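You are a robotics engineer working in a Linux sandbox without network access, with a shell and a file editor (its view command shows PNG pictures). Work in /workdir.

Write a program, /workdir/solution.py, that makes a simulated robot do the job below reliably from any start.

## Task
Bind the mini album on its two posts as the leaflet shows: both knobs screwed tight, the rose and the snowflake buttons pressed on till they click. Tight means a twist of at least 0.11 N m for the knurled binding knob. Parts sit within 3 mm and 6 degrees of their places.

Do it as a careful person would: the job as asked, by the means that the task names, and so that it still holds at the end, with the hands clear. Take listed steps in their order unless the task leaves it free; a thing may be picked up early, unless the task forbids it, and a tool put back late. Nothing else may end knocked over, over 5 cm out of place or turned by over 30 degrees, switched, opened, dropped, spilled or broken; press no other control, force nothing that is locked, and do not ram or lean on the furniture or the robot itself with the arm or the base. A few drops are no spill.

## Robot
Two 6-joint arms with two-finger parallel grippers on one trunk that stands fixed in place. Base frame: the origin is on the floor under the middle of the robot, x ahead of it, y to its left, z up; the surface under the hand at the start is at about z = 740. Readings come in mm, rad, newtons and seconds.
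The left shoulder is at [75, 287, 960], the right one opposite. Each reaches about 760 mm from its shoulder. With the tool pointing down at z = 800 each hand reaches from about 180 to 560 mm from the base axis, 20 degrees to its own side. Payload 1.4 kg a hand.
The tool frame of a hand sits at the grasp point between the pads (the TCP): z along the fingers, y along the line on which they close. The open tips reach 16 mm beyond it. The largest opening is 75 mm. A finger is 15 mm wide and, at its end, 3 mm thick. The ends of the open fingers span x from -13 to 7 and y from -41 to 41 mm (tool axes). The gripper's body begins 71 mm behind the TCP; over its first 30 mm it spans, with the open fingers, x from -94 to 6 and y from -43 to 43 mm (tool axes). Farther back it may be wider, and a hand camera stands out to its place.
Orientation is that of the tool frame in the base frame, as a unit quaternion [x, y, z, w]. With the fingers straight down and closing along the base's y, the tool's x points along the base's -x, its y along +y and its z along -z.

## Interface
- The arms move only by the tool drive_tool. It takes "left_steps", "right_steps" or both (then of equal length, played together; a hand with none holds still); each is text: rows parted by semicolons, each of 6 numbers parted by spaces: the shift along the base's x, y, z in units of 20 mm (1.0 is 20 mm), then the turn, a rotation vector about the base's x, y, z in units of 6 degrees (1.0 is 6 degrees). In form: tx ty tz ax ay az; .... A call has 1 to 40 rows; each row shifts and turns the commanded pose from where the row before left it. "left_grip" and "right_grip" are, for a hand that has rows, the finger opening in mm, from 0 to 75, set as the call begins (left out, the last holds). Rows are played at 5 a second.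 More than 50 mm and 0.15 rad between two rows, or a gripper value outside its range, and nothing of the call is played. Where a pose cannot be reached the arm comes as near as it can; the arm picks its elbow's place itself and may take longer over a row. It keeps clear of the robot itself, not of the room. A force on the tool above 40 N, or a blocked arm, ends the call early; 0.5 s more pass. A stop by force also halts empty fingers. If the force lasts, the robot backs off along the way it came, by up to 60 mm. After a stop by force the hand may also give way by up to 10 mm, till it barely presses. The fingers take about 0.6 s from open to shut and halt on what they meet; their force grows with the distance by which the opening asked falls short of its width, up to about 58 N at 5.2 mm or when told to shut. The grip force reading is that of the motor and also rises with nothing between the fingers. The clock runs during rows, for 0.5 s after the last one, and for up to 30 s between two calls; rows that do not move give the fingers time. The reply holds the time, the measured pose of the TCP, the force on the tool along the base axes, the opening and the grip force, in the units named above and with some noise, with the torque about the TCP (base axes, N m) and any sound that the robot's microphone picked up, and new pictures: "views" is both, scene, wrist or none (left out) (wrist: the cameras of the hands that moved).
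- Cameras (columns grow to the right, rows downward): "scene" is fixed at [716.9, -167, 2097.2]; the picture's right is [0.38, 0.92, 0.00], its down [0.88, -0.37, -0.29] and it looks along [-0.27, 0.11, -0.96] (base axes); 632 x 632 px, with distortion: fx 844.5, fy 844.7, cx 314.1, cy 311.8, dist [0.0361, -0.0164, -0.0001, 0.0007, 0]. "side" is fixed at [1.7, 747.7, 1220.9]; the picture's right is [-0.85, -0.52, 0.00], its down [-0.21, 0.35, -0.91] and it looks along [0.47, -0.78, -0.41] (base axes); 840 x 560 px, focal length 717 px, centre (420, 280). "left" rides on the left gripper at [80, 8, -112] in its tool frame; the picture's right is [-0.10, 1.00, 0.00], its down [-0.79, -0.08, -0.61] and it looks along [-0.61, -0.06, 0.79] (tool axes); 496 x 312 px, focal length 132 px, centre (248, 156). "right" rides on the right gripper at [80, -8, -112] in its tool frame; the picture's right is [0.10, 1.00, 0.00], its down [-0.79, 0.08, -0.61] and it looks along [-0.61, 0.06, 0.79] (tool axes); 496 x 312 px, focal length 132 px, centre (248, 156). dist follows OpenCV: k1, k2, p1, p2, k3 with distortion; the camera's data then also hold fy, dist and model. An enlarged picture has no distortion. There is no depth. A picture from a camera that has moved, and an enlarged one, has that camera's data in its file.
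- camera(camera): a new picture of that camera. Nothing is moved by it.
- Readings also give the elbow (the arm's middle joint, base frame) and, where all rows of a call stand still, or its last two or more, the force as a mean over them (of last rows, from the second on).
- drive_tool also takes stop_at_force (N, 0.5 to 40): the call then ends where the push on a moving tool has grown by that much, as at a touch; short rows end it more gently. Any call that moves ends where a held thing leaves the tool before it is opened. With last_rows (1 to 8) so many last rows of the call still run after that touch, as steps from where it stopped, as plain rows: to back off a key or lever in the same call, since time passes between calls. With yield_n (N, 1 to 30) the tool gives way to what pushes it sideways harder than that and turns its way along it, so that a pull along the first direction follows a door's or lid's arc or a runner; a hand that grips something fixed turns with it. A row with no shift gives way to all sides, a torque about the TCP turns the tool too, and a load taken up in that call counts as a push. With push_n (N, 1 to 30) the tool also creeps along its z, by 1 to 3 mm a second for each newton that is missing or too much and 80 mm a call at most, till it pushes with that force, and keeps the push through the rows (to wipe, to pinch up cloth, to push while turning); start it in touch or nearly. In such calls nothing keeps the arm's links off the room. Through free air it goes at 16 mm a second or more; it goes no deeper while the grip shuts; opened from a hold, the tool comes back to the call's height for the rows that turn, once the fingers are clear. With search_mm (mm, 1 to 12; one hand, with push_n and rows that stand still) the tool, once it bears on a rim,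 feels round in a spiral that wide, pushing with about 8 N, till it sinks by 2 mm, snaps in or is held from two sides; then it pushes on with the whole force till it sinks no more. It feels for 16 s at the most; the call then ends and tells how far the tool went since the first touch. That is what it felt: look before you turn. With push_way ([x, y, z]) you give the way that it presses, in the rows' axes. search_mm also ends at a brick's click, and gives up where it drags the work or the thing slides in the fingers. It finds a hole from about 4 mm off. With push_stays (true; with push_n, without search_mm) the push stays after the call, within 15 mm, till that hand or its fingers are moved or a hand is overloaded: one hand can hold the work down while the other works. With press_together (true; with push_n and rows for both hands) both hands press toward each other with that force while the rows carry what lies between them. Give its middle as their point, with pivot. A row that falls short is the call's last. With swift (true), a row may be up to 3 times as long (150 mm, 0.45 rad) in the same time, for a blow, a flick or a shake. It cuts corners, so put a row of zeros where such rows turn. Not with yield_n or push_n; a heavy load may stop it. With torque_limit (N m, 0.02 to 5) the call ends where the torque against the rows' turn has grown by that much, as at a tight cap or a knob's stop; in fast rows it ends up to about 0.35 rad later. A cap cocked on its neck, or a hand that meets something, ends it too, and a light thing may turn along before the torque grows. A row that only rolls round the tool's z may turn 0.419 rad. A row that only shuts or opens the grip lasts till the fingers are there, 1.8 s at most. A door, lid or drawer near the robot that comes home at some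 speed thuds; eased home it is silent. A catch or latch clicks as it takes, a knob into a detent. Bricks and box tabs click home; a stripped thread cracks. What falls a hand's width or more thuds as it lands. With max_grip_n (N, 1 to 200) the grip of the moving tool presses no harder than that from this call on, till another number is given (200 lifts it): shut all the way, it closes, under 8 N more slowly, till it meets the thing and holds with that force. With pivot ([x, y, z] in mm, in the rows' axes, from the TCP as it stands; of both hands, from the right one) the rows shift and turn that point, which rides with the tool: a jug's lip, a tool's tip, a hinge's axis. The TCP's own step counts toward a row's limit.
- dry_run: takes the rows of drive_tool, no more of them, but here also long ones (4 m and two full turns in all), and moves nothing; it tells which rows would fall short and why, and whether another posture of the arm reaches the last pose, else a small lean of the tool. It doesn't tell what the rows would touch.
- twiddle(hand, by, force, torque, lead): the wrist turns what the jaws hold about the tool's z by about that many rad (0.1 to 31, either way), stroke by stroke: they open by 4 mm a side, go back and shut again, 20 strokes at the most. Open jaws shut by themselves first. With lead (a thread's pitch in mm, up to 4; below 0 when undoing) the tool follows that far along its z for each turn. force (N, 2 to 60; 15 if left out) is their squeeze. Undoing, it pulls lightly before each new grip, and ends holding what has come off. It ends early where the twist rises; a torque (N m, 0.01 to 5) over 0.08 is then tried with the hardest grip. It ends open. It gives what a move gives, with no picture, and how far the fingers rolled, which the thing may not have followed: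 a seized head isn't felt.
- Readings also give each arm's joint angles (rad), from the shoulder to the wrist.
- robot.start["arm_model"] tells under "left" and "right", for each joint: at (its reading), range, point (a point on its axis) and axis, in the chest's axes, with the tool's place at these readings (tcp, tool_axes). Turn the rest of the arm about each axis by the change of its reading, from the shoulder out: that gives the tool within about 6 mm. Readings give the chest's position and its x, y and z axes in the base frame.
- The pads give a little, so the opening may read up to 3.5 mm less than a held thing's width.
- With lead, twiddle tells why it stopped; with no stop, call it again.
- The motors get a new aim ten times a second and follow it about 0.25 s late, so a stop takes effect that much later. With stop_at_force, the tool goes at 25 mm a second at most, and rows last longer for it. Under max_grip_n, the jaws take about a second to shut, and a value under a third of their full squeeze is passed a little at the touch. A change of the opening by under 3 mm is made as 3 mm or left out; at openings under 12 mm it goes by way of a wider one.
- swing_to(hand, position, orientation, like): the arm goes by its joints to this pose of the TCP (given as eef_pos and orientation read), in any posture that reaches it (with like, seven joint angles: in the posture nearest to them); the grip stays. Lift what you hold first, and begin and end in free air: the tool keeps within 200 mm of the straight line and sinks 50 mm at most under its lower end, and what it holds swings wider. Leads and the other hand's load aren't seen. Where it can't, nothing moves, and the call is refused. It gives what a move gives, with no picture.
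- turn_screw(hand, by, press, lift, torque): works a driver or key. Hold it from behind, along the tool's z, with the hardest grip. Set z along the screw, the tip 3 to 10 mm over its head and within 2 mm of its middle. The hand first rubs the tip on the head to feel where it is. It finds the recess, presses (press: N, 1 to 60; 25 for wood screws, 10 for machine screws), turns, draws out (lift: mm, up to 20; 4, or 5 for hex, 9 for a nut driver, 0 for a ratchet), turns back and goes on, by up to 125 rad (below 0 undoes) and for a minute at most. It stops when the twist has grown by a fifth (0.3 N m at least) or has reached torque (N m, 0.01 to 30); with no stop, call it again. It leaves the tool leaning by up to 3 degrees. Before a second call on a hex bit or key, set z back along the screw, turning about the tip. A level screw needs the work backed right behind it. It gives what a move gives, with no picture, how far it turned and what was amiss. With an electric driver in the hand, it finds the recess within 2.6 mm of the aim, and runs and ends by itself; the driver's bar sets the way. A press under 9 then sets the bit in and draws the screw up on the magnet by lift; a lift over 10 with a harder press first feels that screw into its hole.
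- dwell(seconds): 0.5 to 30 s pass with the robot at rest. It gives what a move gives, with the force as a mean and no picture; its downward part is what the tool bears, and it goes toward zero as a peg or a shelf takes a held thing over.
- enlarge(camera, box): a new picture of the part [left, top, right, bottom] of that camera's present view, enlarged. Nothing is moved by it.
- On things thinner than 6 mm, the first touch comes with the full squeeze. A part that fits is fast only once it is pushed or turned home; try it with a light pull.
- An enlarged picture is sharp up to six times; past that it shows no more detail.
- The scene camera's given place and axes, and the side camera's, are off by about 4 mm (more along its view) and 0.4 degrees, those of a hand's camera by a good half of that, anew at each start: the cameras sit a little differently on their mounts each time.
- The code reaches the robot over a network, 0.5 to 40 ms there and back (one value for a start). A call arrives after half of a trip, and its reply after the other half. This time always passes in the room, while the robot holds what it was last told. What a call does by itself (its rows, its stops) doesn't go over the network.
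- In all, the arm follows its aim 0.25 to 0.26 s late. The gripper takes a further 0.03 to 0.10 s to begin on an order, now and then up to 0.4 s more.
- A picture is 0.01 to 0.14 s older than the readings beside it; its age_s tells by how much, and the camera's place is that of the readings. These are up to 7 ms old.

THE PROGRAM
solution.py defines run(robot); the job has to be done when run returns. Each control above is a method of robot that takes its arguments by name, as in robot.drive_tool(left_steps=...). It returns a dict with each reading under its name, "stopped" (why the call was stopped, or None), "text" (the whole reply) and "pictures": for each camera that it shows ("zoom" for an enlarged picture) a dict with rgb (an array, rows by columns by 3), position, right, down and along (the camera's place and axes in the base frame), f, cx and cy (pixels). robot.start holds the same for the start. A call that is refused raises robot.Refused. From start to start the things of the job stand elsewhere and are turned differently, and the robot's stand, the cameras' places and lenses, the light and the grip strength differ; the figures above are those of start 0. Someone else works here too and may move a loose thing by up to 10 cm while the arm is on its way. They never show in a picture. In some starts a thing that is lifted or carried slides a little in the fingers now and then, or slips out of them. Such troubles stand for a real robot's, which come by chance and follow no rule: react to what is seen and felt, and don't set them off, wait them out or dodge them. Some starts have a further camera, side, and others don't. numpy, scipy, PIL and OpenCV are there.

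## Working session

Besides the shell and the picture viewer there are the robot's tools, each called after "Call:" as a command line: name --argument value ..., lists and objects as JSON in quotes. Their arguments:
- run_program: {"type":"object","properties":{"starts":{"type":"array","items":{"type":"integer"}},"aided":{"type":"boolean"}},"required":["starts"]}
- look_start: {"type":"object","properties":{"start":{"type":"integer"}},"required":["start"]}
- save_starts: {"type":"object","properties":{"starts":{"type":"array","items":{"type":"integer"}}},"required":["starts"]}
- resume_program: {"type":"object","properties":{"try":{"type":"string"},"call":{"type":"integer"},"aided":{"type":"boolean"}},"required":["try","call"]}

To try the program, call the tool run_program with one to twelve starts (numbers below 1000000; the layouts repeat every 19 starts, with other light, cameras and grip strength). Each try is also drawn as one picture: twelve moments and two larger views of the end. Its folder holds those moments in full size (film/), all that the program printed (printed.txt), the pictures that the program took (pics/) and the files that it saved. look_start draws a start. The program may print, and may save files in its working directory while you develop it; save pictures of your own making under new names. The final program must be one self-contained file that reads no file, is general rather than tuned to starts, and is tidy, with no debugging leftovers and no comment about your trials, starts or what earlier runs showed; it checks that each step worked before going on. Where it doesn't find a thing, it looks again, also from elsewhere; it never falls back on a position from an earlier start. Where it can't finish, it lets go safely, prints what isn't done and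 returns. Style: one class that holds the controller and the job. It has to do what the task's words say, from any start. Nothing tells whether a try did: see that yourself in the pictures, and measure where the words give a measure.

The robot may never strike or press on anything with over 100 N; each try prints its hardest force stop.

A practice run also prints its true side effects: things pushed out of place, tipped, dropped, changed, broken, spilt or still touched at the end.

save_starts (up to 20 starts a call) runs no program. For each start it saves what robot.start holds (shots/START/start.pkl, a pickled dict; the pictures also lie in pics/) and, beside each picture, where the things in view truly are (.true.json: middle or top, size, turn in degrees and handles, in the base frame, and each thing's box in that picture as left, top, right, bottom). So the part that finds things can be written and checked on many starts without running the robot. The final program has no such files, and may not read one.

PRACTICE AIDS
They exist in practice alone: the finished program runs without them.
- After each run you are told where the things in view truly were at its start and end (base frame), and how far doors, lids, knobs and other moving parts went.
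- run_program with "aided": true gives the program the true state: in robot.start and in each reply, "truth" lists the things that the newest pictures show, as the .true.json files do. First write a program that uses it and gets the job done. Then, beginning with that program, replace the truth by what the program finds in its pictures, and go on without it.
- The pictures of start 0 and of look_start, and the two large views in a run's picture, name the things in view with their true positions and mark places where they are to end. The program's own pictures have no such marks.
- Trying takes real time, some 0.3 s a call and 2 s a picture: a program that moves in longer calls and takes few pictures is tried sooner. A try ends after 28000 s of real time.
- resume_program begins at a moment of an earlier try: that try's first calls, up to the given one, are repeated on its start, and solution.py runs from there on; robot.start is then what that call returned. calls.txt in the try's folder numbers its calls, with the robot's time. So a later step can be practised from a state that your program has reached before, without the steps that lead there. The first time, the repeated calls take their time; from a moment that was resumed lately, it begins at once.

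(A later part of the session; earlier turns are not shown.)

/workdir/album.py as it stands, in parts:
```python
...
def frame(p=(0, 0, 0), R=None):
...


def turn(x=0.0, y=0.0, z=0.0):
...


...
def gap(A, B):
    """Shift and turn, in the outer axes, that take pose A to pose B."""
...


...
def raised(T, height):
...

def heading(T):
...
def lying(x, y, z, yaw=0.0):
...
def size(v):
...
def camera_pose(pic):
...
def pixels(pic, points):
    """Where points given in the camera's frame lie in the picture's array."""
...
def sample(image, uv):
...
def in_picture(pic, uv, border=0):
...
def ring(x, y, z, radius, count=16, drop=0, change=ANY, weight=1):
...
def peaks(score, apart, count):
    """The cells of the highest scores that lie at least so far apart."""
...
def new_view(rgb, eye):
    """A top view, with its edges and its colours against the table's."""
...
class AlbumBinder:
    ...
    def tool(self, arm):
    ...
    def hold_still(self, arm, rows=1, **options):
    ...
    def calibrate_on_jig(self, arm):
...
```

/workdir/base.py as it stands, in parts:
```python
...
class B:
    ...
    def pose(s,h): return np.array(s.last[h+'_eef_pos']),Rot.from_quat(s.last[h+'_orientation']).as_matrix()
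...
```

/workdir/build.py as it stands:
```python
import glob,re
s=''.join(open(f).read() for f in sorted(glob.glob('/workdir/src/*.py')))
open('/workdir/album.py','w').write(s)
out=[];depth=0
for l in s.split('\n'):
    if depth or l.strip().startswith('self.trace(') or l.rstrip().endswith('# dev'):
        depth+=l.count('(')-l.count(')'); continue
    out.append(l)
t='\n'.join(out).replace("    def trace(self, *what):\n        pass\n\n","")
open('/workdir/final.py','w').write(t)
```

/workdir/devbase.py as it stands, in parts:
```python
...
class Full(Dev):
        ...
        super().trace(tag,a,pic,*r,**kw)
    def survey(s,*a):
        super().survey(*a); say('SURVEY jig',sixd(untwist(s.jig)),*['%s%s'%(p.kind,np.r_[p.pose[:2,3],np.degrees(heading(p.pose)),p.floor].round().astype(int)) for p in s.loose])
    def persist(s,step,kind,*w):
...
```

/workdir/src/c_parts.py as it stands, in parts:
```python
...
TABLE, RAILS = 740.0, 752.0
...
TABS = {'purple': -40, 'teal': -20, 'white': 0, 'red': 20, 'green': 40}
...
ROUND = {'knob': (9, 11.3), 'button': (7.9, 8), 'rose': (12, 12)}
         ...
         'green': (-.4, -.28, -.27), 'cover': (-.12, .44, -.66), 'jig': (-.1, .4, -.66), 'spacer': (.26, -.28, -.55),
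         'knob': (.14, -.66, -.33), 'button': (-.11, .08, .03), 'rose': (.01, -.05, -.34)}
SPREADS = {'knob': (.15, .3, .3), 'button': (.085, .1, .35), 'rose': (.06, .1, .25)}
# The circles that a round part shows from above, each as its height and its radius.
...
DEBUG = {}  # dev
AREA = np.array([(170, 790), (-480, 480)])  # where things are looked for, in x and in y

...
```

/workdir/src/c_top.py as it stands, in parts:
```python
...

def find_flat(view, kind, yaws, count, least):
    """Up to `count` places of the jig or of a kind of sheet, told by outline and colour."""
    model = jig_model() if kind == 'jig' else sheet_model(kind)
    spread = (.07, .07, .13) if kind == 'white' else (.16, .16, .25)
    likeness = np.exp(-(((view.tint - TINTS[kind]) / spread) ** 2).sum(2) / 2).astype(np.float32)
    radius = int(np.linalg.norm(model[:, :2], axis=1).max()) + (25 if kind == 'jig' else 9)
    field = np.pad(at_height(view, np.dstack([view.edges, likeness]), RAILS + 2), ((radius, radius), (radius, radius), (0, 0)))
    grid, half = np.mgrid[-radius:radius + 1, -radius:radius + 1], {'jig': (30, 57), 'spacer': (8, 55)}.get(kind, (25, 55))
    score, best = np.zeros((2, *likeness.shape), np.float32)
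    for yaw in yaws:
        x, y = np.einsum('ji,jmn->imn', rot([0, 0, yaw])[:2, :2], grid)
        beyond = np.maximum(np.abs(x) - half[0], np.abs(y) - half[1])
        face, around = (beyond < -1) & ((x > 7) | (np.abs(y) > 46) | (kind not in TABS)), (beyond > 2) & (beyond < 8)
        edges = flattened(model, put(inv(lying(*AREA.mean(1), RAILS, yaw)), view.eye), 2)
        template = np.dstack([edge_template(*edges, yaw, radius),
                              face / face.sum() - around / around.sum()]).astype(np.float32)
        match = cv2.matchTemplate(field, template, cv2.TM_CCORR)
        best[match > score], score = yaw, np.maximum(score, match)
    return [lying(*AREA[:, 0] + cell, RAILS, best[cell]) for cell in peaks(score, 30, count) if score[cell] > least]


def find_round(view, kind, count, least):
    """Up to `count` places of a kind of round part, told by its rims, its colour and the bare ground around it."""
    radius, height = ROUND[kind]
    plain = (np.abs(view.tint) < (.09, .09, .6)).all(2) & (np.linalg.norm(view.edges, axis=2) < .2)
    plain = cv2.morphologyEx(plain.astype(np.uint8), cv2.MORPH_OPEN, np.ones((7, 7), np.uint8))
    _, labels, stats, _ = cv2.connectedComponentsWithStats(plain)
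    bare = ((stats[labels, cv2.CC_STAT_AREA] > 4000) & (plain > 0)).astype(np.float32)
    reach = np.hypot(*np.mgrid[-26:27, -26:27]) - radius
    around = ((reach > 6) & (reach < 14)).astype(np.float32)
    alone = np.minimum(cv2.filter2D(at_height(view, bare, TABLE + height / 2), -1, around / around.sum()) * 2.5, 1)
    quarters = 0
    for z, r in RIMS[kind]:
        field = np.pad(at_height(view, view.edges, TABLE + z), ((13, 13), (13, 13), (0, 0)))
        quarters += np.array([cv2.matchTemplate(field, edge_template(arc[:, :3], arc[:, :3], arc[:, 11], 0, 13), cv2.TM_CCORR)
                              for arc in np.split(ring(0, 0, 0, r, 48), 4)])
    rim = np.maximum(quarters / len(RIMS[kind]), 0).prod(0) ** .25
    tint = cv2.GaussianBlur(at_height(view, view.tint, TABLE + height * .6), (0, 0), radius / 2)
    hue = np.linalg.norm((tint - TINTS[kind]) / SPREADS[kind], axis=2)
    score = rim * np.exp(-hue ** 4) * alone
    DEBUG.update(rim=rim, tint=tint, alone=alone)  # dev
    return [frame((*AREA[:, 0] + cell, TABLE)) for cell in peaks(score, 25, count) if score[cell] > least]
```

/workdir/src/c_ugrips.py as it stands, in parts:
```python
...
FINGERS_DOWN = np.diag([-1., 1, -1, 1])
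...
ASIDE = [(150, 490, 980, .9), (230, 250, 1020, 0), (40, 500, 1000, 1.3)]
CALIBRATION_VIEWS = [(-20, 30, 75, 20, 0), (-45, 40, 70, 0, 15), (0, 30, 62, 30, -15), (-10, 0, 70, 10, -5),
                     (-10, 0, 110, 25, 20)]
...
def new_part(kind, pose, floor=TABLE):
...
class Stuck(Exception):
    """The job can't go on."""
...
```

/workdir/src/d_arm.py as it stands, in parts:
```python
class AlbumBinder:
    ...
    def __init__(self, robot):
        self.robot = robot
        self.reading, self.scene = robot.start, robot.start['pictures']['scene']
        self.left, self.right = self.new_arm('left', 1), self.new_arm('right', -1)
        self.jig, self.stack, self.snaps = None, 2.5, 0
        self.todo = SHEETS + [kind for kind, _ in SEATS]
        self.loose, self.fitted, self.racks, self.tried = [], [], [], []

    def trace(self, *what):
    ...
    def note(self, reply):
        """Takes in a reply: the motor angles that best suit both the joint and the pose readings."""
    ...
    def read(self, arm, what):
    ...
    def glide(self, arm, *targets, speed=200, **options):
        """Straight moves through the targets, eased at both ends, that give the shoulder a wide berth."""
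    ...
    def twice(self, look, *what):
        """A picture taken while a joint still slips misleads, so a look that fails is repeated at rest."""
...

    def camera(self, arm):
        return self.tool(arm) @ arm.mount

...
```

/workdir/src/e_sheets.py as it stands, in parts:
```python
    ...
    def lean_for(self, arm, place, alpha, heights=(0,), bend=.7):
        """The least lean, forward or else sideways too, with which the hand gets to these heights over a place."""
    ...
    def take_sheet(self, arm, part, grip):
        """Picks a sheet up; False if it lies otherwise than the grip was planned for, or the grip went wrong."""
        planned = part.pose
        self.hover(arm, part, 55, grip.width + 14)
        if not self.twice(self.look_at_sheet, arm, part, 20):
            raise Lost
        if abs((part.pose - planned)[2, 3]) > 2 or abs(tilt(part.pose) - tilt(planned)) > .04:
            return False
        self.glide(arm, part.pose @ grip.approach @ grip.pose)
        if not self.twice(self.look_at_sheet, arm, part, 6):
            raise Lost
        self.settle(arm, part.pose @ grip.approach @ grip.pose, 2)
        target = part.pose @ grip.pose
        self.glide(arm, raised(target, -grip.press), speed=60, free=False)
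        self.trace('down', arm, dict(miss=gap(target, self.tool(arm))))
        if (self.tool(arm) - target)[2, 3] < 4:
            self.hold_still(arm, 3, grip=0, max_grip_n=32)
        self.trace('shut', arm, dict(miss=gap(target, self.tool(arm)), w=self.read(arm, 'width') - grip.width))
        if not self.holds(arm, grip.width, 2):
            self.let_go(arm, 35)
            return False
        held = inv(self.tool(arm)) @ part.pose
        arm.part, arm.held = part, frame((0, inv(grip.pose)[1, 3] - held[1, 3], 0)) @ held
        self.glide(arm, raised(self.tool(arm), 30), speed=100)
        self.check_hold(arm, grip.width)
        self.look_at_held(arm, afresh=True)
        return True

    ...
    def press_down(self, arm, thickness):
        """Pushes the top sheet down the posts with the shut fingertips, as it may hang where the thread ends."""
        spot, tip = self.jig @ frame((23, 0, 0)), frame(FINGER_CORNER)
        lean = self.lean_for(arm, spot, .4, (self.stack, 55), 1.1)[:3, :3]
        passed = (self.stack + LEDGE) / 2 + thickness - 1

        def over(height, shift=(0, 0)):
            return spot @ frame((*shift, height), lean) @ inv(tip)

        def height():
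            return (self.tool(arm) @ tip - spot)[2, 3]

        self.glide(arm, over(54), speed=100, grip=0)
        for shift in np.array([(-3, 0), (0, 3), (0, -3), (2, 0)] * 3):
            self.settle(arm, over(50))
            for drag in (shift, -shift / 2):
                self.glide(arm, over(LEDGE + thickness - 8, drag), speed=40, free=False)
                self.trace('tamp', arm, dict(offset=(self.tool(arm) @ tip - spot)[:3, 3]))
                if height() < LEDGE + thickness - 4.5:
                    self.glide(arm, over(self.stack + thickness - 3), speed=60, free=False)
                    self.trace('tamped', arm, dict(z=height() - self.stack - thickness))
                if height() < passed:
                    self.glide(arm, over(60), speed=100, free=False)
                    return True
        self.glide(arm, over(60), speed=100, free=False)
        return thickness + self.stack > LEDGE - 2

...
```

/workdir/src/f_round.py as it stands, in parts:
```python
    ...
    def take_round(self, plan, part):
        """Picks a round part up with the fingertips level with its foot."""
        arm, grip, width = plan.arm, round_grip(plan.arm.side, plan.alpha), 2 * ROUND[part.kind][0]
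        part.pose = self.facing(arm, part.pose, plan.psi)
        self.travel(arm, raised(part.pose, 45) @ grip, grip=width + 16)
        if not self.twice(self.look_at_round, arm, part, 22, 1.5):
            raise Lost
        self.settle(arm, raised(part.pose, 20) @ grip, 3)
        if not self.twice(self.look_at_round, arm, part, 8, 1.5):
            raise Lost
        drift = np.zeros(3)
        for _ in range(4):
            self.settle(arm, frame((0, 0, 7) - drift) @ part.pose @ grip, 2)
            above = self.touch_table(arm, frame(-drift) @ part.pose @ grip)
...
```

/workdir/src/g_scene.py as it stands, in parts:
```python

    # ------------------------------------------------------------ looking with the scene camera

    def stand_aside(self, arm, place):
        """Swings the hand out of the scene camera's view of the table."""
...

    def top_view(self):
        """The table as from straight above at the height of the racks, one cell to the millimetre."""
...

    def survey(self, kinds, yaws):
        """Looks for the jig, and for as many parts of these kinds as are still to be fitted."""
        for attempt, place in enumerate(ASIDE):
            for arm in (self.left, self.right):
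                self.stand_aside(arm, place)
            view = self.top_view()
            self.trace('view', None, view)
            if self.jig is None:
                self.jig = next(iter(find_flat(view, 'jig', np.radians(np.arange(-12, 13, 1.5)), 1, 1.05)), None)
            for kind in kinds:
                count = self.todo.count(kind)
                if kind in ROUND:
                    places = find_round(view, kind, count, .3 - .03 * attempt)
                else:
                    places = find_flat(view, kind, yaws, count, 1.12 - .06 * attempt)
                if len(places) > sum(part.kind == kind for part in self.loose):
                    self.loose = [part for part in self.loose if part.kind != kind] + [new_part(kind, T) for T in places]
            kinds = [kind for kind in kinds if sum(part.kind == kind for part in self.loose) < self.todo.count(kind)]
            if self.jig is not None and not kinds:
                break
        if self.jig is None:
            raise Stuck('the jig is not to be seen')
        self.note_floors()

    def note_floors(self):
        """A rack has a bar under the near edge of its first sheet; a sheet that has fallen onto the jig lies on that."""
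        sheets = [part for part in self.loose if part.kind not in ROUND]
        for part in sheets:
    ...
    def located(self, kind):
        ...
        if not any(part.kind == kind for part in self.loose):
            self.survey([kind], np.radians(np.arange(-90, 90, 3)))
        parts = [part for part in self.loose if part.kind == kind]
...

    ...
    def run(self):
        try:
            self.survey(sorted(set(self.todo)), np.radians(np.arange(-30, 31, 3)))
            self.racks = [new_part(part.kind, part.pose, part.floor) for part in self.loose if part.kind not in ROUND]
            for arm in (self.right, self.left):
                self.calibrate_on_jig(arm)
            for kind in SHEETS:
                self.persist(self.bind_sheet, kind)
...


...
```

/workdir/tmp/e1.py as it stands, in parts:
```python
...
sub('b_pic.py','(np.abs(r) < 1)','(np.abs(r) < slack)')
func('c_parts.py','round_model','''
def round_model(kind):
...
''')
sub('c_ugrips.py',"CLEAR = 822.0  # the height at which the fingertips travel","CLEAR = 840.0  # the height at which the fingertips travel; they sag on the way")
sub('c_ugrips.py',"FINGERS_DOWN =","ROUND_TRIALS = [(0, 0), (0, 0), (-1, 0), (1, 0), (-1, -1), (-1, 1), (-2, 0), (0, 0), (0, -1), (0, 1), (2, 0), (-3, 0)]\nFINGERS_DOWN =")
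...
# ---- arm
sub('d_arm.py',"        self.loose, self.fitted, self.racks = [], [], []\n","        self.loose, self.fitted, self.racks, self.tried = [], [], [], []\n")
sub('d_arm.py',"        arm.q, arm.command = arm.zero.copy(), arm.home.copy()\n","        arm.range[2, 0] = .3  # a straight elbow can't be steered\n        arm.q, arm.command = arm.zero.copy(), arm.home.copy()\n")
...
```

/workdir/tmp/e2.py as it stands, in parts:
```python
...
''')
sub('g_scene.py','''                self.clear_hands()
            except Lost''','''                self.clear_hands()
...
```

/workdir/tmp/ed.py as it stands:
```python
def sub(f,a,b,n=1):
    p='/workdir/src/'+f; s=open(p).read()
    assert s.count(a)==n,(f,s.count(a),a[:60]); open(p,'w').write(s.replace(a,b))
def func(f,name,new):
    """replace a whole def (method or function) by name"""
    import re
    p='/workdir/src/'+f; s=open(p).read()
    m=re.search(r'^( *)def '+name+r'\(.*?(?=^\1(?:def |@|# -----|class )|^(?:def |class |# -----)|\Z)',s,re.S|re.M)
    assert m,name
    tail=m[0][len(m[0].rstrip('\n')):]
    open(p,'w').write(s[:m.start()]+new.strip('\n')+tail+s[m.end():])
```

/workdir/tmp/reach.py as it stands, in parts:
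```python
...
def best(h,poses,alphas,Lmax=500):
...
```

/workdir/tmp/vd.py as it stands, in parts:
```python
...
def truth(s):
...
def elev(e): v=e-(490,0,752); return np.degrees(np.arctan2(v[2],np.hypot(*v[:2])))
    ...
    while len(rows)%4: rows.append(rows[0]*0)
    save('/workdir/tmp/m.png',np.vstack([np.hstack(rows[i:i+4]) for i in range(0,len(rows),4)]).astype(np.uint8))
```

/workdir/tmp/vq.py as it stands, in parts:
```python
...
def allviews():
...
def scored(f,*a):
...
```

```bash
cd /workdir && python - <<'E'
import sys; sys.path.insert(0,'/workdir/tmp')
from ed import *
sub('c_top.py',"np.split(ring(0, 0, 0, r, 48), 4)","np.split(ring(0, 0, 0, r, 48), 6)")
sub('c_top.py',".prod(0) ** .25",".prod(0) ** (1 / 6)")
sub('c_top.py',"around.sum()) * 2.5, 1)","around.sum()) * 1.7, 1)")
sub('c_top.py',"quarters","arcs",3)
sub('c_parts.py',"'button': (-.11, .08, .03)","'button': (-.12, .085, .03)")
sub('c_parts.py',"'button': (.085, .1, .35)","'button': (.075, .09, .35)")
E
python build.py; cd tmp; python vq.py | grep -E "true|false|^[a-z]"
```

```text
knob 68 score rim alone tint d
   true  59 [  34.99    0.32    0.57    0.6     0.17   -0.73   -0.23   21.1   373.   -282.  ]
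   true  59 [ 34.99   0.38   0.52   0.77   0.17  -0.74  -0.23  13.15 339.    65.  ]
   true  12 [  37.35    0.46    0.54    0.88    0.18   -0.75   -0.27    8.    540.   -309.  ]
   true  29 [  84.75    0.48    0.62    0.79    0.14   -0.68   -0.22    2.83  403.   -411.  ]
   true  40 [ 37.2    0.49   0.53   0.96   0.11  -0.62  -0.23  11.66 327.    84.  ]
   false - 52 [ 86.59   0.15   0.56   0.9    0.12  -0.74  -0.03 516.26 300.   323.  ]
   false - 39 [ 87.4    0.14   0.5    0.9    0.14  -0.74  -0.03 254.66 397.   315.  ]
   false - 72 [ 77.62   0.13   0.57   0.93   0.11  -0.72  -0.02 421.   347.   453.  ]
   false - 62 [ 82.34   0.1    0.54   0.96   0.13  -0.74  -0.   391.57 291.   411.  ]
   false - 48 [ 75.57   0.1    0.51   0.88   0.13  -0.69  -0.   406.26 306.   319.  ]
   false - 29 [ 84.75   0.1    0.34   1.     0.13  -0.82  -0.06 413.31 290.   327.  ]
button 68 score rim alone tint d
   true  12 [  37.35    0.17    0.2     0.85   -0.1     0.09   -0.05   11.4   243.   -252.  ]
   true  40 [  37.2     0.22    0.26    1.     -0.15    0.11   -0.1    15.26  439.   -237.  ]
   true  40 [  37.2     0.27    0.31    1.     -0.16    0.11   -0.06   15.26  618.   -187.  ]
   true  59 [  34.99    0.31    0.34    1.     -0.15    0.1    -0.04   20.22  455.   -265.  ]
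   true  73 [  70.21    0.31    0.31    1.     -0.12    0.09    0.09    6.32  506.   -330.  ]
   false - 40 [ 37.2    0.16   0.32   0.6   -0.09   0.05   0.18  81.3  330.   159.  ]
   false - 2 [ 67.64   0.08   0.22   0.64  -0.06   0.08   0.13 179.63 322.   257.  ]
   false - 61 [ 83.61   0.07   0.35   0.42  -0.06   0.06   0.18 166.23 367.   193.  ]
   false - 9 [ 65.52   0.07   0.28   0.51  -0.06   0.07   0.19 299.32 366.   259.  ]
   false - 38 [ 82.51   0.06   0.27   0.59  -0.05   0.08   0.19 246.45 343.   171.  ]
   false - 8 [ 57.26   0.05   0.18   0.77  -0.05   0.06   0.13 260.09 319.   264.  ]
rose 34 score rim alone tint d
   true  52 [  86.59    0.33    0.46    0.72    0.01   -0.06   -0.31   14.32  332.   -376.  ]
   true  22 [ 86.03   0.39   0.49   0.83   0.01  -0.06  -0.22   3.16 314.    58.  ]
   true  55 [ 79.75   0.41   0.5    0.82   0.02  -0.06  -0.33   9.22 326.   100.  ]
   true  37 [  81.81    0.41    0.49    0.85    0.02   -0.07   -0.29    7.81  390.   -300.  ]
   true  24 [ 79.68   0.43   0.44   1.     0.02  -0.08  -0.41   2.   256.    19.  ]
   false - 75 [ 78.65   0.21   0.27   0.91   0.     0.    -0.25 384.01 750.   314.  ]
   false - 58 [ 51.42   0.18   0.27   0.72   0.    -0.1   -0.41 122.15 651.    -1.  ]
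   false - 58 [ 51.42   0.17   0.31   0.75   0.05  -0.09  -0.34  87.73 414.     0.  ]
   false - 46 [ 59.6    0.15   0.21   0.76   0.02  -0.08  -0.3  166.34 274.   162.  ]
   false - 48 [ 75.57   0.15   0.3    0.53  -0.01  -0.01  -0.29 372.2  654.   116.  ]
   false - 24 [ 79.68   0.14   0.27   0.74  -0.01   0.02  -0.37 133.54 204.   144.  ]
```

```bash
cd /workdir/tmp && cat > vf.py <<'E'
from vq import *
def one(v):
    s,rgb,eye=v; V=new_view(rgb,eye); tr=truth(s); out=['%3d el%2d'%(s,elev(eye))]
    for k in KINDS:
        n=sum(kk==k for kk,_ in tr)
        r=scored(find_flat,V,k,np.radians(np.arange(-12,13,1.5) if k=='jig' else np.arange(-12,13,3)),n+1,-9)
        e=[min([size(gap(T,x[1])[:2]) for kk,T in tr if kk==k]+[99]) for x in r]
        good=[x[0] for x,d in zip(r,e) if d<28]; bad=[x for x,d in zip(r,e) if d>=28]
        out.append('%s %s/%.2f e%d'%(k[:3],'%.2f'%min(good) if len(good)>=max(n,1) else 'miss',bad[0][0] if bad else 0,e[0]))
    return ' | '.join(out)
KINDS=sys.argv[1].split(',')
V=sorted(allviews(),key=lambda v:elev(v[2]))
with mp.Pool(2) as p: print('\n'.join(p.map(one,V[:5]+V[-1:])))
E
time python vf.py jig,spacer,white,cover,teal,red
```

```text
 59 el34 | jig 1.09/0.69 e14 | spa 1.32/1.05 e18 | whi 1.32/0.94 e9 | cov 1.29/0.77 e10 | tea 1.28/0.67 e11 | red 1.04/0.70 e11
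 40 el37 | jig 1.24/0.70 e13 | spa 1.06/0.00 e14 | whi 1.02/0.72 e11 | cov 1.39/0.85 e11 | tea 1.31/0.70 e10 | red 1.05/0.73 e9
 12 el37 | jig 1.33/0.69 e8 | spa 1.43/1.04 e9 | whi 1.37/0.89 e9 | cov 1.38/0.98 e10 | tea 1.36/0.70 e10 | red 1.22/0.75 e10
 58 el51 | jig 1.39/0.65 e4 | spa 0.98/0.00 e5 | whi 1.44/0.85 e4 | cov 1.36/0.93 e4 | tea 1.42/0.70 e3 | red 1.26/0.71 e3
  8 el57 | jig 1.39/0.64 e4 | spa 1.46/0.99 e6 | whi 1.48/0.98 e7 | cov 1.43/0.89 e5 | tea 1.46/0.73 e4 | red 1.38/0.73 e4
 39 el87 | jig 1.46/0.80 e5 | spa 1.34/0.91 e7 | whi 1.51/0.78 e4 | cov 1.45/0.84 e3 | tea 1.39/0.74 e3 | red 1.25/0.75 e1
real	0m57.061s
user	1m46.659s
sys	0m1.093s
```

```bash
cd /workdir && cp -r src tmp/src_ctx9 && python - <<'E'
import sys; sys.path.insert(0,'/workdir/tmp')
from ed import *
sub('c_top.py','''def find_flat(view, kind, yaws, count, least):
    """Up to `count` places of the jig or of a kind of sheet, told by outline and colour."""''','''def find_flat(view, kind, yaws, count):
    """The scores and places of the best matches for the jig or a kind of sheet, told by outline and colour."""''')
sub('c_top.py',"return [lying(*AREA[:, 0] + cell, RAILS, best[cell]) for cell in peaks(score, 30, count) if score[cell] > least]","return [(score[cell], lying(*AREA[:, 0] + cell, RAILS, best[cell])) for cell in peaks(score, 30, count)]")
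sub('c_top.py','''def find_round(view, kind, count, least):
    """Up to `count` places of a kind of round part, told by its rims, its colour and the bare ground around it."""''','''def find_round(view, kind, count):
    """The same for a kind of round part, told by its rims, its colour and the bare ground around it."""''')
sub('c_top.py',"return [frame((*AREA[:, 0] + cell, TABLE)) for cell in peaks(score, 25, count) if score[cell] > least]","return [(score[cell], frame((*AREA[:, 0] + cell, TABLE))) for cell in peaks(score, 25, count)]")
sub('c_parts.py',"AREA = np.array","""# The score from which a match counts at all, and the one that makes it sure.
SCORES = {'jig': (.85, 1.05), **dict.fromkeys(TABS, (.82, 1.02)), 'white': (.98, 1.2), 'cover': (1, 1.2), 'spacer': (1.05, 1.25),
          'knob': (.17, .3), 'button': (.1, .2), 'rose': (.21, .31)}
AREA = np.array""")
sub('c_ugrips.py',"CALIBRATION_VIEWS =","OVERVIEWS = [(370, 0), (500, .3)]  # x and forward lean of a hand that looks over the table\nCALIBRATION_VIEWS =")
sub('d_arm.py',"self.loose, self.fitted, self.racks, self.tried = [], [], [], []","self.loose, self.fitted, self.racks, self.tried, self.missed = [], [], [], [], []")
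sub('g_scene.py',"looking with the scene camera","looking over the table")
func('g_scene.py','top_view','''    def top_view(self, name, whole, pose, tiles):
        """The table as from straight above at the height of the racks, one cell to the millimetre."""
        x, y = np.meshgrid(np.arange(*AREA[0]), np.arange(*AREA[1]), indexing='ij')
        points = put(inv(pose), np.stack([x, y, 0 * x + RAILS], -1))
        rgb, seen = np.zeros(x.shape + (3,), np.float32), in_picture(whole, pixels(whole, points), 1)
        for rows, cols in product(*[np.array_split(np.arange(n), parts) for n, parts in zip(x.shape, tiles)]):
            tile = np.ix_(rows, cols)
            uv = pixels(whole, points[tile][seen[tile]])
            if len(uv) > 100:
                box = np.clip([uv.min(0) - 8, uv.max(0) + 8], 0, whole['rgb'].shape[1::-1]).astype(int).ravel().tolist()
                pic = self.robot.enlarge(camera=name, box=box)['pictures']['zoom']
                rgb[tile] = sample(pic['rgb'], pixels(pic, points[tile]))
        return new_view(rgb * seen[..., None], pose[:3, 3])

    def views(self):
        """One top view after another: the scene camera's, with the arms out of its way, and then the hand cameras'."""
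        for place in ASIDE:
            for arm in (self.left, self.right):
                self.stand_aside(arm, place)
            yield self.top_view('scene', self.scene, camera_pose(self.scene), (2, 3))
        for (x, lean), arm in product(OVERVIEWS, (self.right, self.left)):
            self.glide(arm, frame((x, 170 * arm.side, 950)) @ turn(y=-lean) @ FINGERS_DOWN, speed=300, grip=75)
            self.note(self.robot.dwell(seconds=.5))
            yield self.top_view(arm.name, arm.picture, self.camera(arm), (3, 4))
''')
func('g_scene.py','survey','''    def survey(self, kinds, yaws):
        """The places of things of these kinds, from as many views as it takes to be sure of all that are left."""
        found, counts = {kind: [] for kind in kinds}, {kind: max(self.todo.count(kind), 1) for kind in kinds}
        for view in self.views():
            self.trace('view', None, view)
            for kind in kinds:
                (least, sure), count = SCORES[kind], counts[kind]
                matches = find_round(view, kind, count + 2) if kind in ROUND else find_flat(view, kind, yaws, count + 2)
                for score, T in matches:
                    misses = sum(part.kind == kind and size((part.pose - T)[:2, 3]) < 25 for part in self.missed)
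                    found[kind] += [(min((score - least) / (sure - least), 3) / 2 ** misses, T)] * bool(score > least)
                found[kind] = best_apart(found[kind], count)
            kinds = [kind for kind in kinds if sum(trust >= 1 for trust, _ in found[kind]) < counts[kind]]
            if not kinds:
                break
        return [(kind, T) for kind, matches in found.items() for _, T in matches]

    def find_jig(self):
        found = self.survey(['jig'], np.radians(np.arange(-12, 13, 1.5)))
        if not found:
            raise Stuck('the jig is not to be seen')
        self.jig = found[0][1]

    def find_parts(self, kinds, yaws):
        self.loose += [new_part(kind, T) for kind, T in self.survey(kinds, np.radians(yaws))]
        self.note_floors()
''')
sub('g_scene.py',"self.survey([kind], np.radians(np.arange(-90, 90, 3)))","self.find_parts([kind], np.arange(-90, 90, 3))")
sub('g_scene.py','''            self.survey(sorted(set(self.todo)), np.radians(np.arange(-30, 31, 3)))
            self.racks = [new_part(part.kind, part.pose, part.floor) for part in self.loose if part.kind not in ROUND]
            for arm in (self.right, self.left):
                self.calibrate_on_jig(arm)
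''','''            self.find_jig()
            for arm in (self.right, self.left):
                self.calibrate_on_jig(arm)
            self.find_parts(sorted(set(self.todo)), np.arange(-18, 19, 3))
            self.racks = [new_part(part.kind, part.pose, part.floor) for part in self.loose if part.kind not in ROUND]
''')
s=open('/workdir/src/c_top.py').read()
s=s.rstrip('\n')+'''


def best_apart(matches, count):
    """The best of these scored places, leaving out those that stand for the same thing as a better one."""
    kept = []
    for score, T in sorted(matches, key=lambda match: -match[0]):
        kept += [(score, T)] * all(size((T - other)[:2, 3]) > 28 for _, other in kept)
    return kept[:count]


'''
open('/workdir/src/c_top.py','w').write(s)
E
grep -n "Lost" src/*.py; python - <<'E'
import sys; sys.path.insert(0,'/workdir/tmp')
from vd import *
for s in range(19): print(s,[round(np.degrees(heading(T))) for k,T in truth(s) if k not in ROUND])
E
```

```text
src/c_ugrips.py:86:class Lost(Exception):
src/e_sheets.py:151:            raise Lost
src/e_sheets.py:218:            raise Lost
src/e_sheets.py:223:            raise Lost
src/f_round.py:117:            raise Lost
src/f_round.py:120:            raise Lost
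src/f_round.py:198:            raise Lost
src/g_scene.py:99:            except Lost:
0 [0, 6, -20, 1, -23, 5, -21, 3, -19, 7, -22, 2]
1 [0, -4, 1, -3, -2, 1, 0, -7, 2, -3, -1, -2]
2 [0, 3, 5, 4, 2, 8, 4, 0, 6, 4, 3, 5]
3 [0, 5, 11, -3, 8, 1, 10, 2, 12, 6, 9, -2]
4 [0, 4, 2, -3, -1, 1, 1, 1, 3, 5, 0, -2]
5 [0, -3, -11, -5, -14, -1, -12, -6, -10, -2, -13, -4]
6 [0, 0, 1, -8, -2, -4, 0, -3, 2, 1, -1, -7]
7 [0, 0, 6, -7, 3, -3, 5, -3, 7, 1, 4, -6]
8 [0, -1, -5, -3, -8, 1, -6, -4, -4, 0, -7, -2]
9 [0, 4, -2, -4, -5, 0, -3, 1, -1, 5, -4, -3]
10 [0, -5, 9, -3, 6, 1, 8, -8, 10, -4, 7, -2]
11 [0, 0, -9, -7, -12, -3, -10, -3, -8, 1, -11, -6]
12 [0, 2, -5, 3, -8, 7, -6, -1, -4, 3, -7, 4]
13 [0, 5, 1, 2, -2, 6, 0, 2, 2, 6, -1, 3]
14 [0, 7, 1, -3, -2, 1, 0, 4, 2, 8, -1, -2]
15 [0, 11, -4, -3, -7, 1, -5, 8, -3, 12, -6, -2]
16 [0, 6, 4, -1, 1, 3, 3, 3, 5, 7, 2, 0]
17 [0, 3, -1, 1, -4, 5, -2, 0, 0, 4, -3, 2]
18 [0, 3, 8, 5, 5, 9, 7, 0, 9, 4, 6, 6]
```

```bash
cd /workdir && python - <<'E'
import sys; sys.path.insert(0,'/workdir/tmp')
from ed import *
sub('g_scene.py',"np.arange(-18, 19, 3)","np.arange(-30, 31, 3)")
sub('d_arm.py','''    def camera(self, arm):''','''    def spot(self, look, arm, part, *how):
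        """Looks at a part. If it isn't there, that place is trusted less in the next survey."""
        if not self.twice(look, arm, part, *how):
            self.missed.append(part)
            raise Lost

    def camera(self, arm):''')
sub('e_sheets.py','''        if not self.twice(self.look_at_sheet, arm, part, 20):
            raise Lost
''','''        self.spot(self.look_at_sheet, arm, part, 24)
''')
sub('e_sheets.py','''        if not self.twice(self.look_at_sheet, arm, part, 6):
            raise Lost
''','''        self.spot(self.look_at_sheet, arm, part, 6)
''')
sub('f_round.py','''        if not self.twice(self.look_at_round, arm, part, 22, 1.5):
            raise Lost
''','''        self.spot(self.look_at_round, arm, part, 22, 1.5)
''')
sub('f_round.py','''        if not self.twice(self.look_at_round, arm, part, 8, 1.5):
            raise Lost
''','''        self.spot(self.look_at_round, arm, part, 8, 1.5)
''')
sub('e_sheets.py',"spot, tip = self.jig @ frame((23, 0, 0))","middle, tip = self.jig @ frame((23, 0, 0))")
s=open('/workdir/src/e_sheets.py').read()
s=s.replace("lean_for(arm, spot,","lean_for(arm, middle,").replace("return spot @ frame","return middle @ frame").replace("tip - spot)","tip - middle)")
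open('/workdir/src/e_sheets.py','w').write(s)
s=open('/workdir/devbase.py').read()
s=s.replace("def survey(s,*a):\n        super().survey(*a);","def find_parts(s,*a):\n        super().find_parts(*a);")
open('/workdir/devbase.py','w').write(s)
E
python build.py; sed -n '60,75p' runs/031_start58/calls.txt | cut -c1-200; python mont.py tmp/m.png 2 0.6 runs/031_start58/d019_spacer.jpg runs/031_start58/d020_spacer.jpg runs/031_start58/d021_spacer.jpg runs/031_start58/d015_purple.jpg
```

```text
60 151.6 s drive_tool
61 153.8 s drive_tool
62 158.5 s drive_tool
63 158.5 s enlarge
64 160.5 s drive_tool
65 160.5 s enlarge
66 162.4 s drive_tool
67 164.3 s drive_tool
68 166.3 s drive_tool
69 167.2 s drive_tool
70 168.4 s drive_tool
71 170.4 s drive_tool
72 173.8 s drive_tool
73 173.9 s enlarge
74 180.0 s drive_tool
```

View /workdir/tmp/m.png

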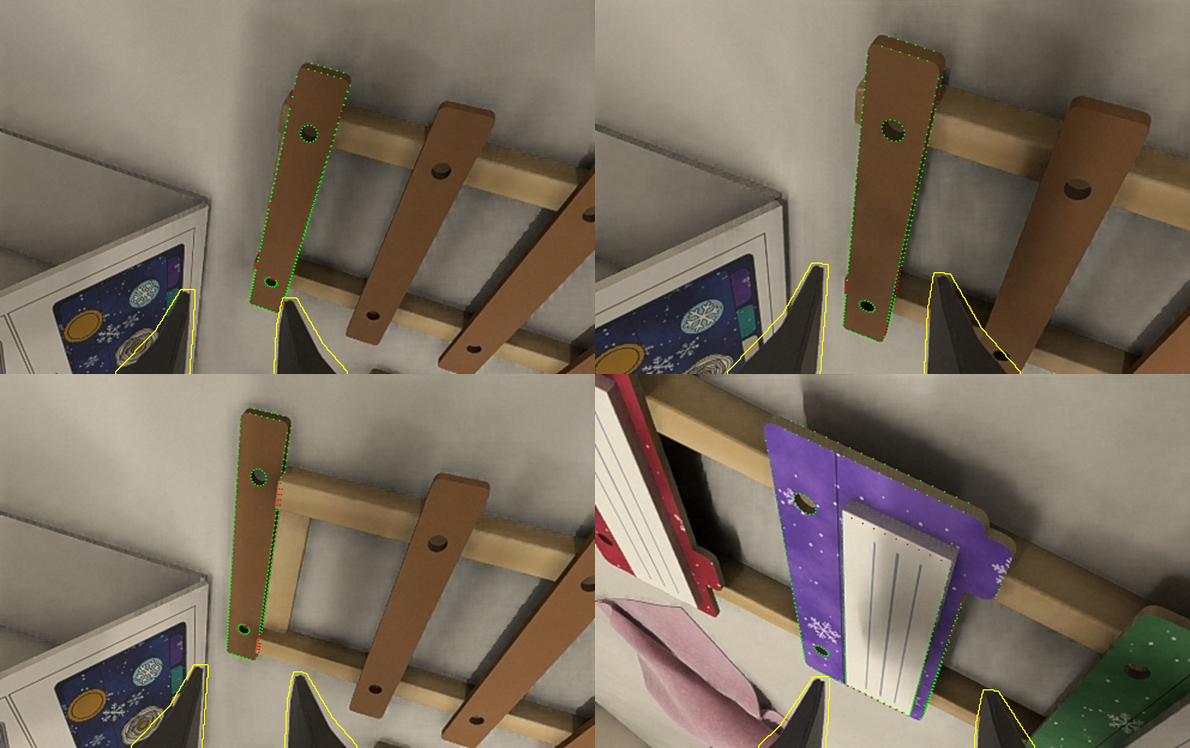

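```bash
cd /workdir && cat > tmp/downs.py <<'E'
import re,glob,sys,numpy as np
np.set_printoptions(precision=1,suppress=True,linewidth=200)
R=[]
for run in sys.argv[1:]:
  for f in sorted(glob.glob(f'/workdir/runs/{run}_start*/log.txt')):
    kind=None
    L=open(f).read().split('\n')
    for i,l in enumerate(L):
        if l.startswith('====='): kind=l.split()[1]
        if kind in('knob','rose','button'): break
        if l.startswith('   plan'): le=[int(x) for x in re.search(r'leans=\[(.*?)\]',l)[1].split()]
        if l.startswith('   down'): d=[float(x) for x in re.search(r'miss=\[(.*?)\]',l)[1].split()]
        if l.startswith('   shut'):
            m=[float(x) for x in re.search(r'miss=\[(.*?)\]',l)[1].split()]; w=float(l.split('w=')[1])
            h=re.search(r'(\d\.\d+) (\d+) \[(.*?)\]',L[i+1]) if ' held ' in L[i+1] else None
            R.append((kind,*le,d[0],d[1],d[2],m[0],m[2],w,f.split('/')[-2],h and h[0]))
for name,sel in [('spacer b<=8',lambda r:r[0]=='spacer' and r[2]<=8),('spacer b>8',lambda r:r[0]=='spacer' and r[2]>8),('page b<=8',lambda r:r[0]!='spacer' and r[2]<=8),('page b>8',lambda r:r[0]!='spacer' and r[2]>8)]:
    A=np.array([r[3:9] for r in R if sel(r)]); print(name,len(A),'x y z | shut x z w')
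    for q in (0,10,50,90,100): print('  ',q,np.percentile(A,q,0))
for r in R:
    if abs(r[8]+1.1)>1.2 or r[5]>2.6 or r[5]<-3.5: print(*r)
E
python tmp/downs.py 028 031
```

```text
Traceback (most recent call last):
  File "/workdir/tmp/downs.py", line 11, in <module>
    if l.startswith('   plan'): le=[int(x) for x in re.search(r'leans=\[(.*?)\]',l)[1].split()]
                                    ~~~^^^
ValueError: invalid literal for int() with base 10: '30.'
```

```bash
cd /workdir && sed -i 's/le=\[int(x)/le=[float(x)/' tmp/downs.py && python tmp/downs.py 028 031
```

```text
spacer b<=8 68 x y z | shut x z w
   0 [-4.6 -1.9 -3.6 -4.3 -4.8 -1.6]
   10 [-1.9 -1.1 -1.9 -2.1 -3.2 -1.2]
   50 [-0.7 -0.4 -0.7 -0.8 -1.8 -1. ]
   90 [ 0.8  0.4  0.7  0.3 -0.6 -0.9]
   100 [ 2.5  1.1  5.5  4.2  5.5 14. ]
spacer b>8 37 x y z | shut x z w
   0 [-114.4 -128.1   -2.9 -114.4   -2.2  -16.4]
   10 [-113.  -127.3   -1.5 -113.    -1.1   -1.5]
   50 [ 0.8 -0.1  2.3  2.1  3.  -1.3]
   90 [ 2.8  1.2  7.9  4.5  7.9 13.8]
   100 [ 4.5  2.2  9.3  5.   9.3 14.3]
page b<=8 105 x y z | shut x z w
   0 [-4.5 -2.  -3.5 -4.6 -3.9 -1.4]
   10 [-2.3 -0.7 -2.  -2.7 -3.1 -1.3]
   50 [-0.7  0.2 -0.7 -0.9 -1.8 -1. ]
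   90 [ 1.2  1.   1.   0.7 -0.2 -0.9]
   100 [ 7.2  1.9  5.6  7.2  5.6 13.9]
page b>8 17 x y z | shut x z w
   0 [-16.8 -31.8  -1.8 -16.8  -0.6  -1.6]
   10 [-14.8 -28.9  -0.7 -14.8   0.6  -1.4]
   50 [ -9.6 -24.4  47.1  -9.6  47.1  13.6]
   90 [ 1.2  0.6 52.8  4.8 52.8 13.9]
   100 [ 1.8  1.6 55.1  5.1 55.1 13.9]
teal 30.0 8.0 4.81 -1.92 3.46 5.01 3.38 -1.36 028_start38 0.93 108 [ 0.16  0.09 -1.   -0.02 -0.71  0.19]
red 30.0 8.0 7.17 1.35 5.57 7.17 5.57 13.94 028_start38 None
purple 35.0 24.0 -14.06 -28.97 47.81 -14.06 47.81 13.95 028_start39 None
purple 35.0 24.0 -16.76 -28.79 47.8 -16.76 47.8 13.95 028_start39 None
purple 35.0 24.0 -14.6 -27.73 47.12 -14.6 47.12 13.95 028_start39 None
purple 35.0 24.0 -14.28 -26.24 51.19 -14.28 51.19 13.95 028_start39 None
purple 35.0 24.0 -12.09 -24.44 52.25 -12.09 52.25 13.95 028_start39 None
purple 35.0 20.0 -15.22 -31.82 44.68 -15.22 44.68 13.59 028_start39 None
purple 35.0 20.0 -8.68 -24.98 55.15 -8.68 55.15 13.59 028_start39 None
purple 30.0 20.0 -13.62 -28.86 47.23 -13.62 47.23 13.59 028_start39 None
purple 30.0 20.0 -14.08 -26.62 47.93 -14.08 47.93 13.59 028_start39 None
purple 30.0 20.0 -9.57 -23.91 53.63 -9.57 53.63 13.59 028_start39 None
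spacer 25.0 16.0 -114.37 -127.0 5.51 -114.37 5.51 13.72 028_start40 None
spacer 25.0 16.0 -113.39 -127.9 7.42 -113.39 7.42 13.72 028_start40 None
spacer 25.0 16.0 -112.46 -127.08 8.3 -112.46 8.3 13.72 028_start40 None
spacer 25.0 16.0 -112.66 -126.42 7.93 -112.66 7.93 13.72 028_start40 None
spacer 25.0 16.0 -112.68 -126.6 7.56 -112.68 7.56 13.72 028_start40 None
spacer 25.0 16.0 -111.56 -127.7 8.44 -111.56 8.44 13.72 028_start40 None
spacer 25.0 16.0 -113.32 -126.93 9.29 -113.32 9.29 13.72 028_start40 None
spacer 25.0 16.0 -114.25 -128.13 7.92 -114.25 7.92 13.72 028_start40 None
spacer 25.0 16.0 -112.77 -128.04 7.69 -112.77 7.69 13.72 028_start40 None
spacer 25.0 16.0 4.49 -0.14 4.97 4.49 4.97 13.92 028_start45 None
spacer 25.0 16.0 2.01 -0.14 3.67 3.61 3.44 -1.08 028_start45 0.81 58 [ 0.58  0.07 -1.66 -0.08 -0.    0.28]
teal 30.0 0.0 1.15 -0.43 2.7 0.38 -0.08 -1.0 028_start52 0.90 112 [-0.08 -0.31  0.3  -0.05 -0.24  0.01]
spacer 20.0 0.0 -2.41 -0.72 -3.63 -2.12 -3.54 -0.9 028_start52 0.97 58 [-0.05  0.67  0.23  0.18  0.    0.11]
spacer 25.0 16.0 3.44 2.24 3.82 4.81 3.9 -1.38 028_start55 0.89 66 [ 0.58 -0.55 -1.99 -0.07  0.   -0.28]
purple 35.0 24.0 -0.05 1.6 2.7 1.32 2.77 -1.65 031_start58 0.90 99 [ 0.29  1.17 -0.68  0.02  0.42  0.24]
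spacer 20.0 20.0 1.92 -0.87 3.54 4.94 5.17 -16.4 031_start58 None
cover 35.0 6.0 4.11 -2.0 2.76 5.94 2.42 -1.39 031_start68 0.97 80 [ 0.01 -0.29 -0.18  0.1   0.07  0.36]
spacer 25.0 12.0 1.14 -0.03 4.25 1.14 4.25 13.92 031_start70 None
spacer 30.0 8.0 1.0 -0.37 2.82 4.2 4.18 -1.6 031_start70 0.98 85 [-0.09  1.1  -0.22  0.08 -0.    0.32]
spacer 25.0 12.0 0.92 1.18 5.37 0.92 5.37 13.92 031_start72 None
spacer 30.0 8.0 2.51 0.68 5.46 2.51 5.46 14.0 031_start72 None
spacer 25.0 12.0 3.52 1.15 4.04 3.52 4.04 14.32 031_start72 None
spacer 30.0 8.0 2.09 0.45 3.22 4.25 3.74 -1.4 031_start72 0.98 81 [ 0.06  0.25 -1.23  0.04  0.    0.6 ]
red 20.0 0.0 2.25 -0.09 3.24 1.94 1.05 -1.0 031_start72 0.91 104 [ 0.02  0.23 -0.03 -0.1  -0.36  0.1 ]
```

```bash
cd /workdir && python - <<'E'
import sys; sys.path.insert(0,'/workdir/tmp')
from ed import *
sub('e_sheets.py','''        target = part.pose @ grip.pose
        self.glide(arm, raised(target, -grip.press), speed=60, free=False)
        self.trace('down', arm, dict(miss=gap(target, self.tool(arm))))
        if (self.tool(arm) - target)[2, 3] < 4:
            self.hold_still(arm, 3, grip=0, max_grip_n=32)
''','''        target, trim = part.pose @ grip.pose, np.array([0, 0, -grip.press])
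        for _ in range(4):
            self.glide(arm, frame(trim) @ target, speed=60, free=False)
            miss = (self.tool(arm) - target)[:3, 3]
            self.trace('down', arm, dict(miss=gap(target, self.tool(arm))))
            if miss[2] < 1.5 + grip.press / 2 and abs(miss[0]) < 3:
                break
            trim = np.clip(trim - .8 * miss * (.6, 0, miss[2] > 0), -9, 9)
        if miss[2] < 2.5 + grip.press / 2:
            self.hold_still(arm, 3, grip=0, max_grip_n=32)
''')
E
python build.py; for s in 66 69 73; do echo "--- $s"; grep -v "^   aim" runs/031_start$s/log.txt | grep -n -B5 -A4 -E "blocked|lost" | cut -c1-200; done | head -150
```

```text
--- 66
219-   stroke turns=5.81 angle=-103.21 w=16.2 stop=1 at=[-0.41  1.24 -0.94]
220-   stroke turns=6.09 angle=-11.46 w=16.2 stop=1 at=[ 0.75  0.59 -1.51]
221-===== knob t=874 wall=2357 cpu=135 calls=430 18:43
222-   plan leans=[20.  0.] cost=0.0 relay=0
223-EVENT t=882 ["right hand out of reach, approached as far as the arm can: row 11 (row 11: the arm would meet the robot's body; short by 31.0 mm and 0.122 rad)"]
224:   blocked t=882.8
225-===== END todo ['knob', 'rose', 'button', 'button'] t=883 wall=2368 cpu=135
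226-   plan leans=[20.  0.] cost=0.0 relay=0
227-[82] knob left 1.00 18 [-0.43  0.23  0.35 -0.    0.   -0.  ]
228-[83] knob left 1.00 15 [-0.2   0.01  0.4   0.    0.    0.  ]
--- 69
251-   stroke turns=6.16 angle=-1.79 w=16.8 stop=1 at=[-0.78  1.93 -2.66]
252-===== knob t=1026 wall=2517 cpu=149 calls=520 18:46
253-   plan leans=[20.  0.] cost=0.0 relay=0
254-[99] knob right 1.00 18 [ 1.86  1.56  0.27 -0.    0.    0.  ]
255-EVENT t=1033 ["right hand out of reach, approached as far as the arm can: row 5 (row 5: the arm would meet the robot's body; short by 4.0 mm and 0.0 rad)"]
256:   blocked t=1033.9
257-===== END todo ['knob', 'rose', 'button', 'button'] t=1039 wall=2525 cpu=150
258-   plan leans=[25.  0.] cost=6.26 relay=0
259-[100] knob right 1.00 17 [ 0.2   0.92  0.43 -0.    0.    0.  ]
260-EVENT t=1047 ["right hand out of reach, approached as far as the arm can: row 1 (row 1: the arm would meet the robot's body; short by 3.0 mm and 0.0 rad)"]
261:   blocked t=1048.0
262-===== END todo ['knob', 'rose', 'button', 'button'] t=1053 wall=2536 cpu=153
263-   plan leans=[45. 15.] cost=6.75 relay=0
264-[101] knob left 1.00 22 [-1.14  1.49  0.57  0.   -0.    0.  ]
265-[102] knob left 0.39 4 [ 0.02  1.56 -0.06  0.    0.   -0.  ]
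266-[103] knob left 0.43 4 [ 0.19  1.65 -0.08  0.    0.    0.  ]
267:   lost t=1072.1
268-SURVEY jig [436.87  -3.67 752.     0.     0.     0.  ] button[370 -96   0 740] button[ 230 -256    0  740] rose[ 259 -158    0  740] knob[ 301 -314    0  740]
269-   plan leans=[45. 15.] cost=9.88 relay=0
270-[105] knob left 1.00 23 [-2.05  4.64  0.56  0.    0.    0.  ]
271-[106] knob left 0.37 4 [ 0.31  1.09 -0.01  0.    0.    0.  ]
272-[107] knob left 0.39 4 [ 0.46  1.08 -0.02  0.    0.    0.  ]
273:   lost t=1100.0
274-SURVEY jig [436.87  -3.67 752.     0.     0.     0.  ] button[370 -96   0 740] button[ 230 -256    0  740] rose[ 259 -158    0  740] knob[ 301 -314    0  740]
275-   plan leans=[50. 15.] cost=11.52 relay=0
276-[109] knob left 0.39 4 [-0.72  6.   -0.07  0.    0.    0.  ]
277-[110] knob left 0.39 4 [-0.89  6.12 -0.03  0.   -0.    0.  ]
278:   lost t=1125.1
279-SURVEY jig [436.87  -3.67 752.     0.     0.     0.  ] button[370 -96   0 740] button[ 230 -256    0  740] rose[ 259 -158    0  740] knob[ 301 -314    0  740]
280-   plan leans=[15.  0.] cost=12.27 relay=0
281-[112] knob right 1.00 21 [ 2.14  0.97  0.24  0.   -0.    0.  ]
282-[113] knob right 0.96 14 [-0.34  0.31  0.54 -0.    0.    0.  ]
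--
311-   stroke turns=6.17 angle=-1.74 w=17.0 stop=1 at=[-0.33 -0.51 -1.68]
312-===== rose t=1364 wall=3079 cpu=177 calls=640 18:55
313-   plan leans=[20.  0.] cost=0.0 relay=0
314-[119] rose right 0.87 10 [ 0.9   1.02  0.15  0.    0.   -0.  ]
315-EVENT t=1369 ["right hand out of reach, approached as far as the arm can: row 3 (row 3: the arm would meet the robot's body; short by 4.0 mm and 0.0 rad)"]
316:   blocked t=1370.1
317-===== END todo ['rose', 'button', 'button'] t=1374 wall=3089 cpu=178
318-   plan leans=[20.  0.] cost=0.0 relay=0
319-[120] rose left 0.77 9 [ 1.18  0.91 -0.26  0.   -0.   -0.  ]
320-[121] rose left 0.66 9 [ 0.63  0.44 -0.55 -0.   -0.    0.  ]
--
350-   press f=7 F=[-0.2 -1.   6.5] snaps=1 at=[-0.74 -1.23 -4.57]
351-   press f=12 F=[ 1.1  1.8 11.6] snaps=1 at=[-1.19 -1.72 -5.44]
352-===== button t=1486 wall=3287 cpu=185 calls=711 18:59
353-   plan leans=[20.  0.] cost=0.0 relay=0
354-EVENT t=1489 ["right hand out of reach, approached as far as the arm can: row 13 (row 13: the arm would meet the robot's body; short by 19.0 mm and 0.017 rad)"]
355:   blocked t=1489.5
356-===== END todo ['button'] t=1494 wall=3292 cpu=185
357-   plan leans=[25.  0.] cost=0.58 relay=0
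358-[135] button left 0.01 0 [ 23.33 -21.96   0.     0.    -0.    -0.  ]
359-[136] button left 0.03 0 [ 2.48 -3.07  0.01 -0.    0.   -0.  ]
360:   lost t=1507.6
361-SURVEY jig [436.87  -3.67 752.     0.     0.     0.  ] button[ 282 -277    0  740]
362-   plan leans=[35.  0.] cost=3.49 relay=0
363-[138] button left 1.00 32 [-1.4   2.58  0.46  0.   -0.   -0.  ]
364-[139] button left 1.00 25 [ 0.92 -0.57 -0.11 -0.   -0.   -0.  ]
--- 73
285-   press f=12 F=[ 0.9 -0.4 11.3] snaps=1 at=[-2.44 -0.65 -5.33]
286-===== button t=1211 wall=2875 cpu=156 calls=571 18:51
287-   plan leans=[20.  0.] cost=0.0 relay=0
288-[106] button right 1.00 26 [-2.14  1.68  0.81 -0.   -0.   -0.  ]
289-EVENT t=1216 ["right hand out of reach, approached as far as the arm can: row 2 (row 2: the arm would meet the robot's body; short by 3.0 mm and 0.0 rad)"]
290:   blocked t=1217.2
291-===== END todo ['button', 'button'] t=1222 wall=2883 cpu=157
292-   plan leans=[20.  0.] cost=0.21 relay=0
293-[107] button left 1.00 26 [ 2.06  1.14  0.72 -0.   -0.    0.  ]
294-[108] button left 0.98 20 [ 0.61 -0.38  0.45  0.   -0.   -0.  ]
```

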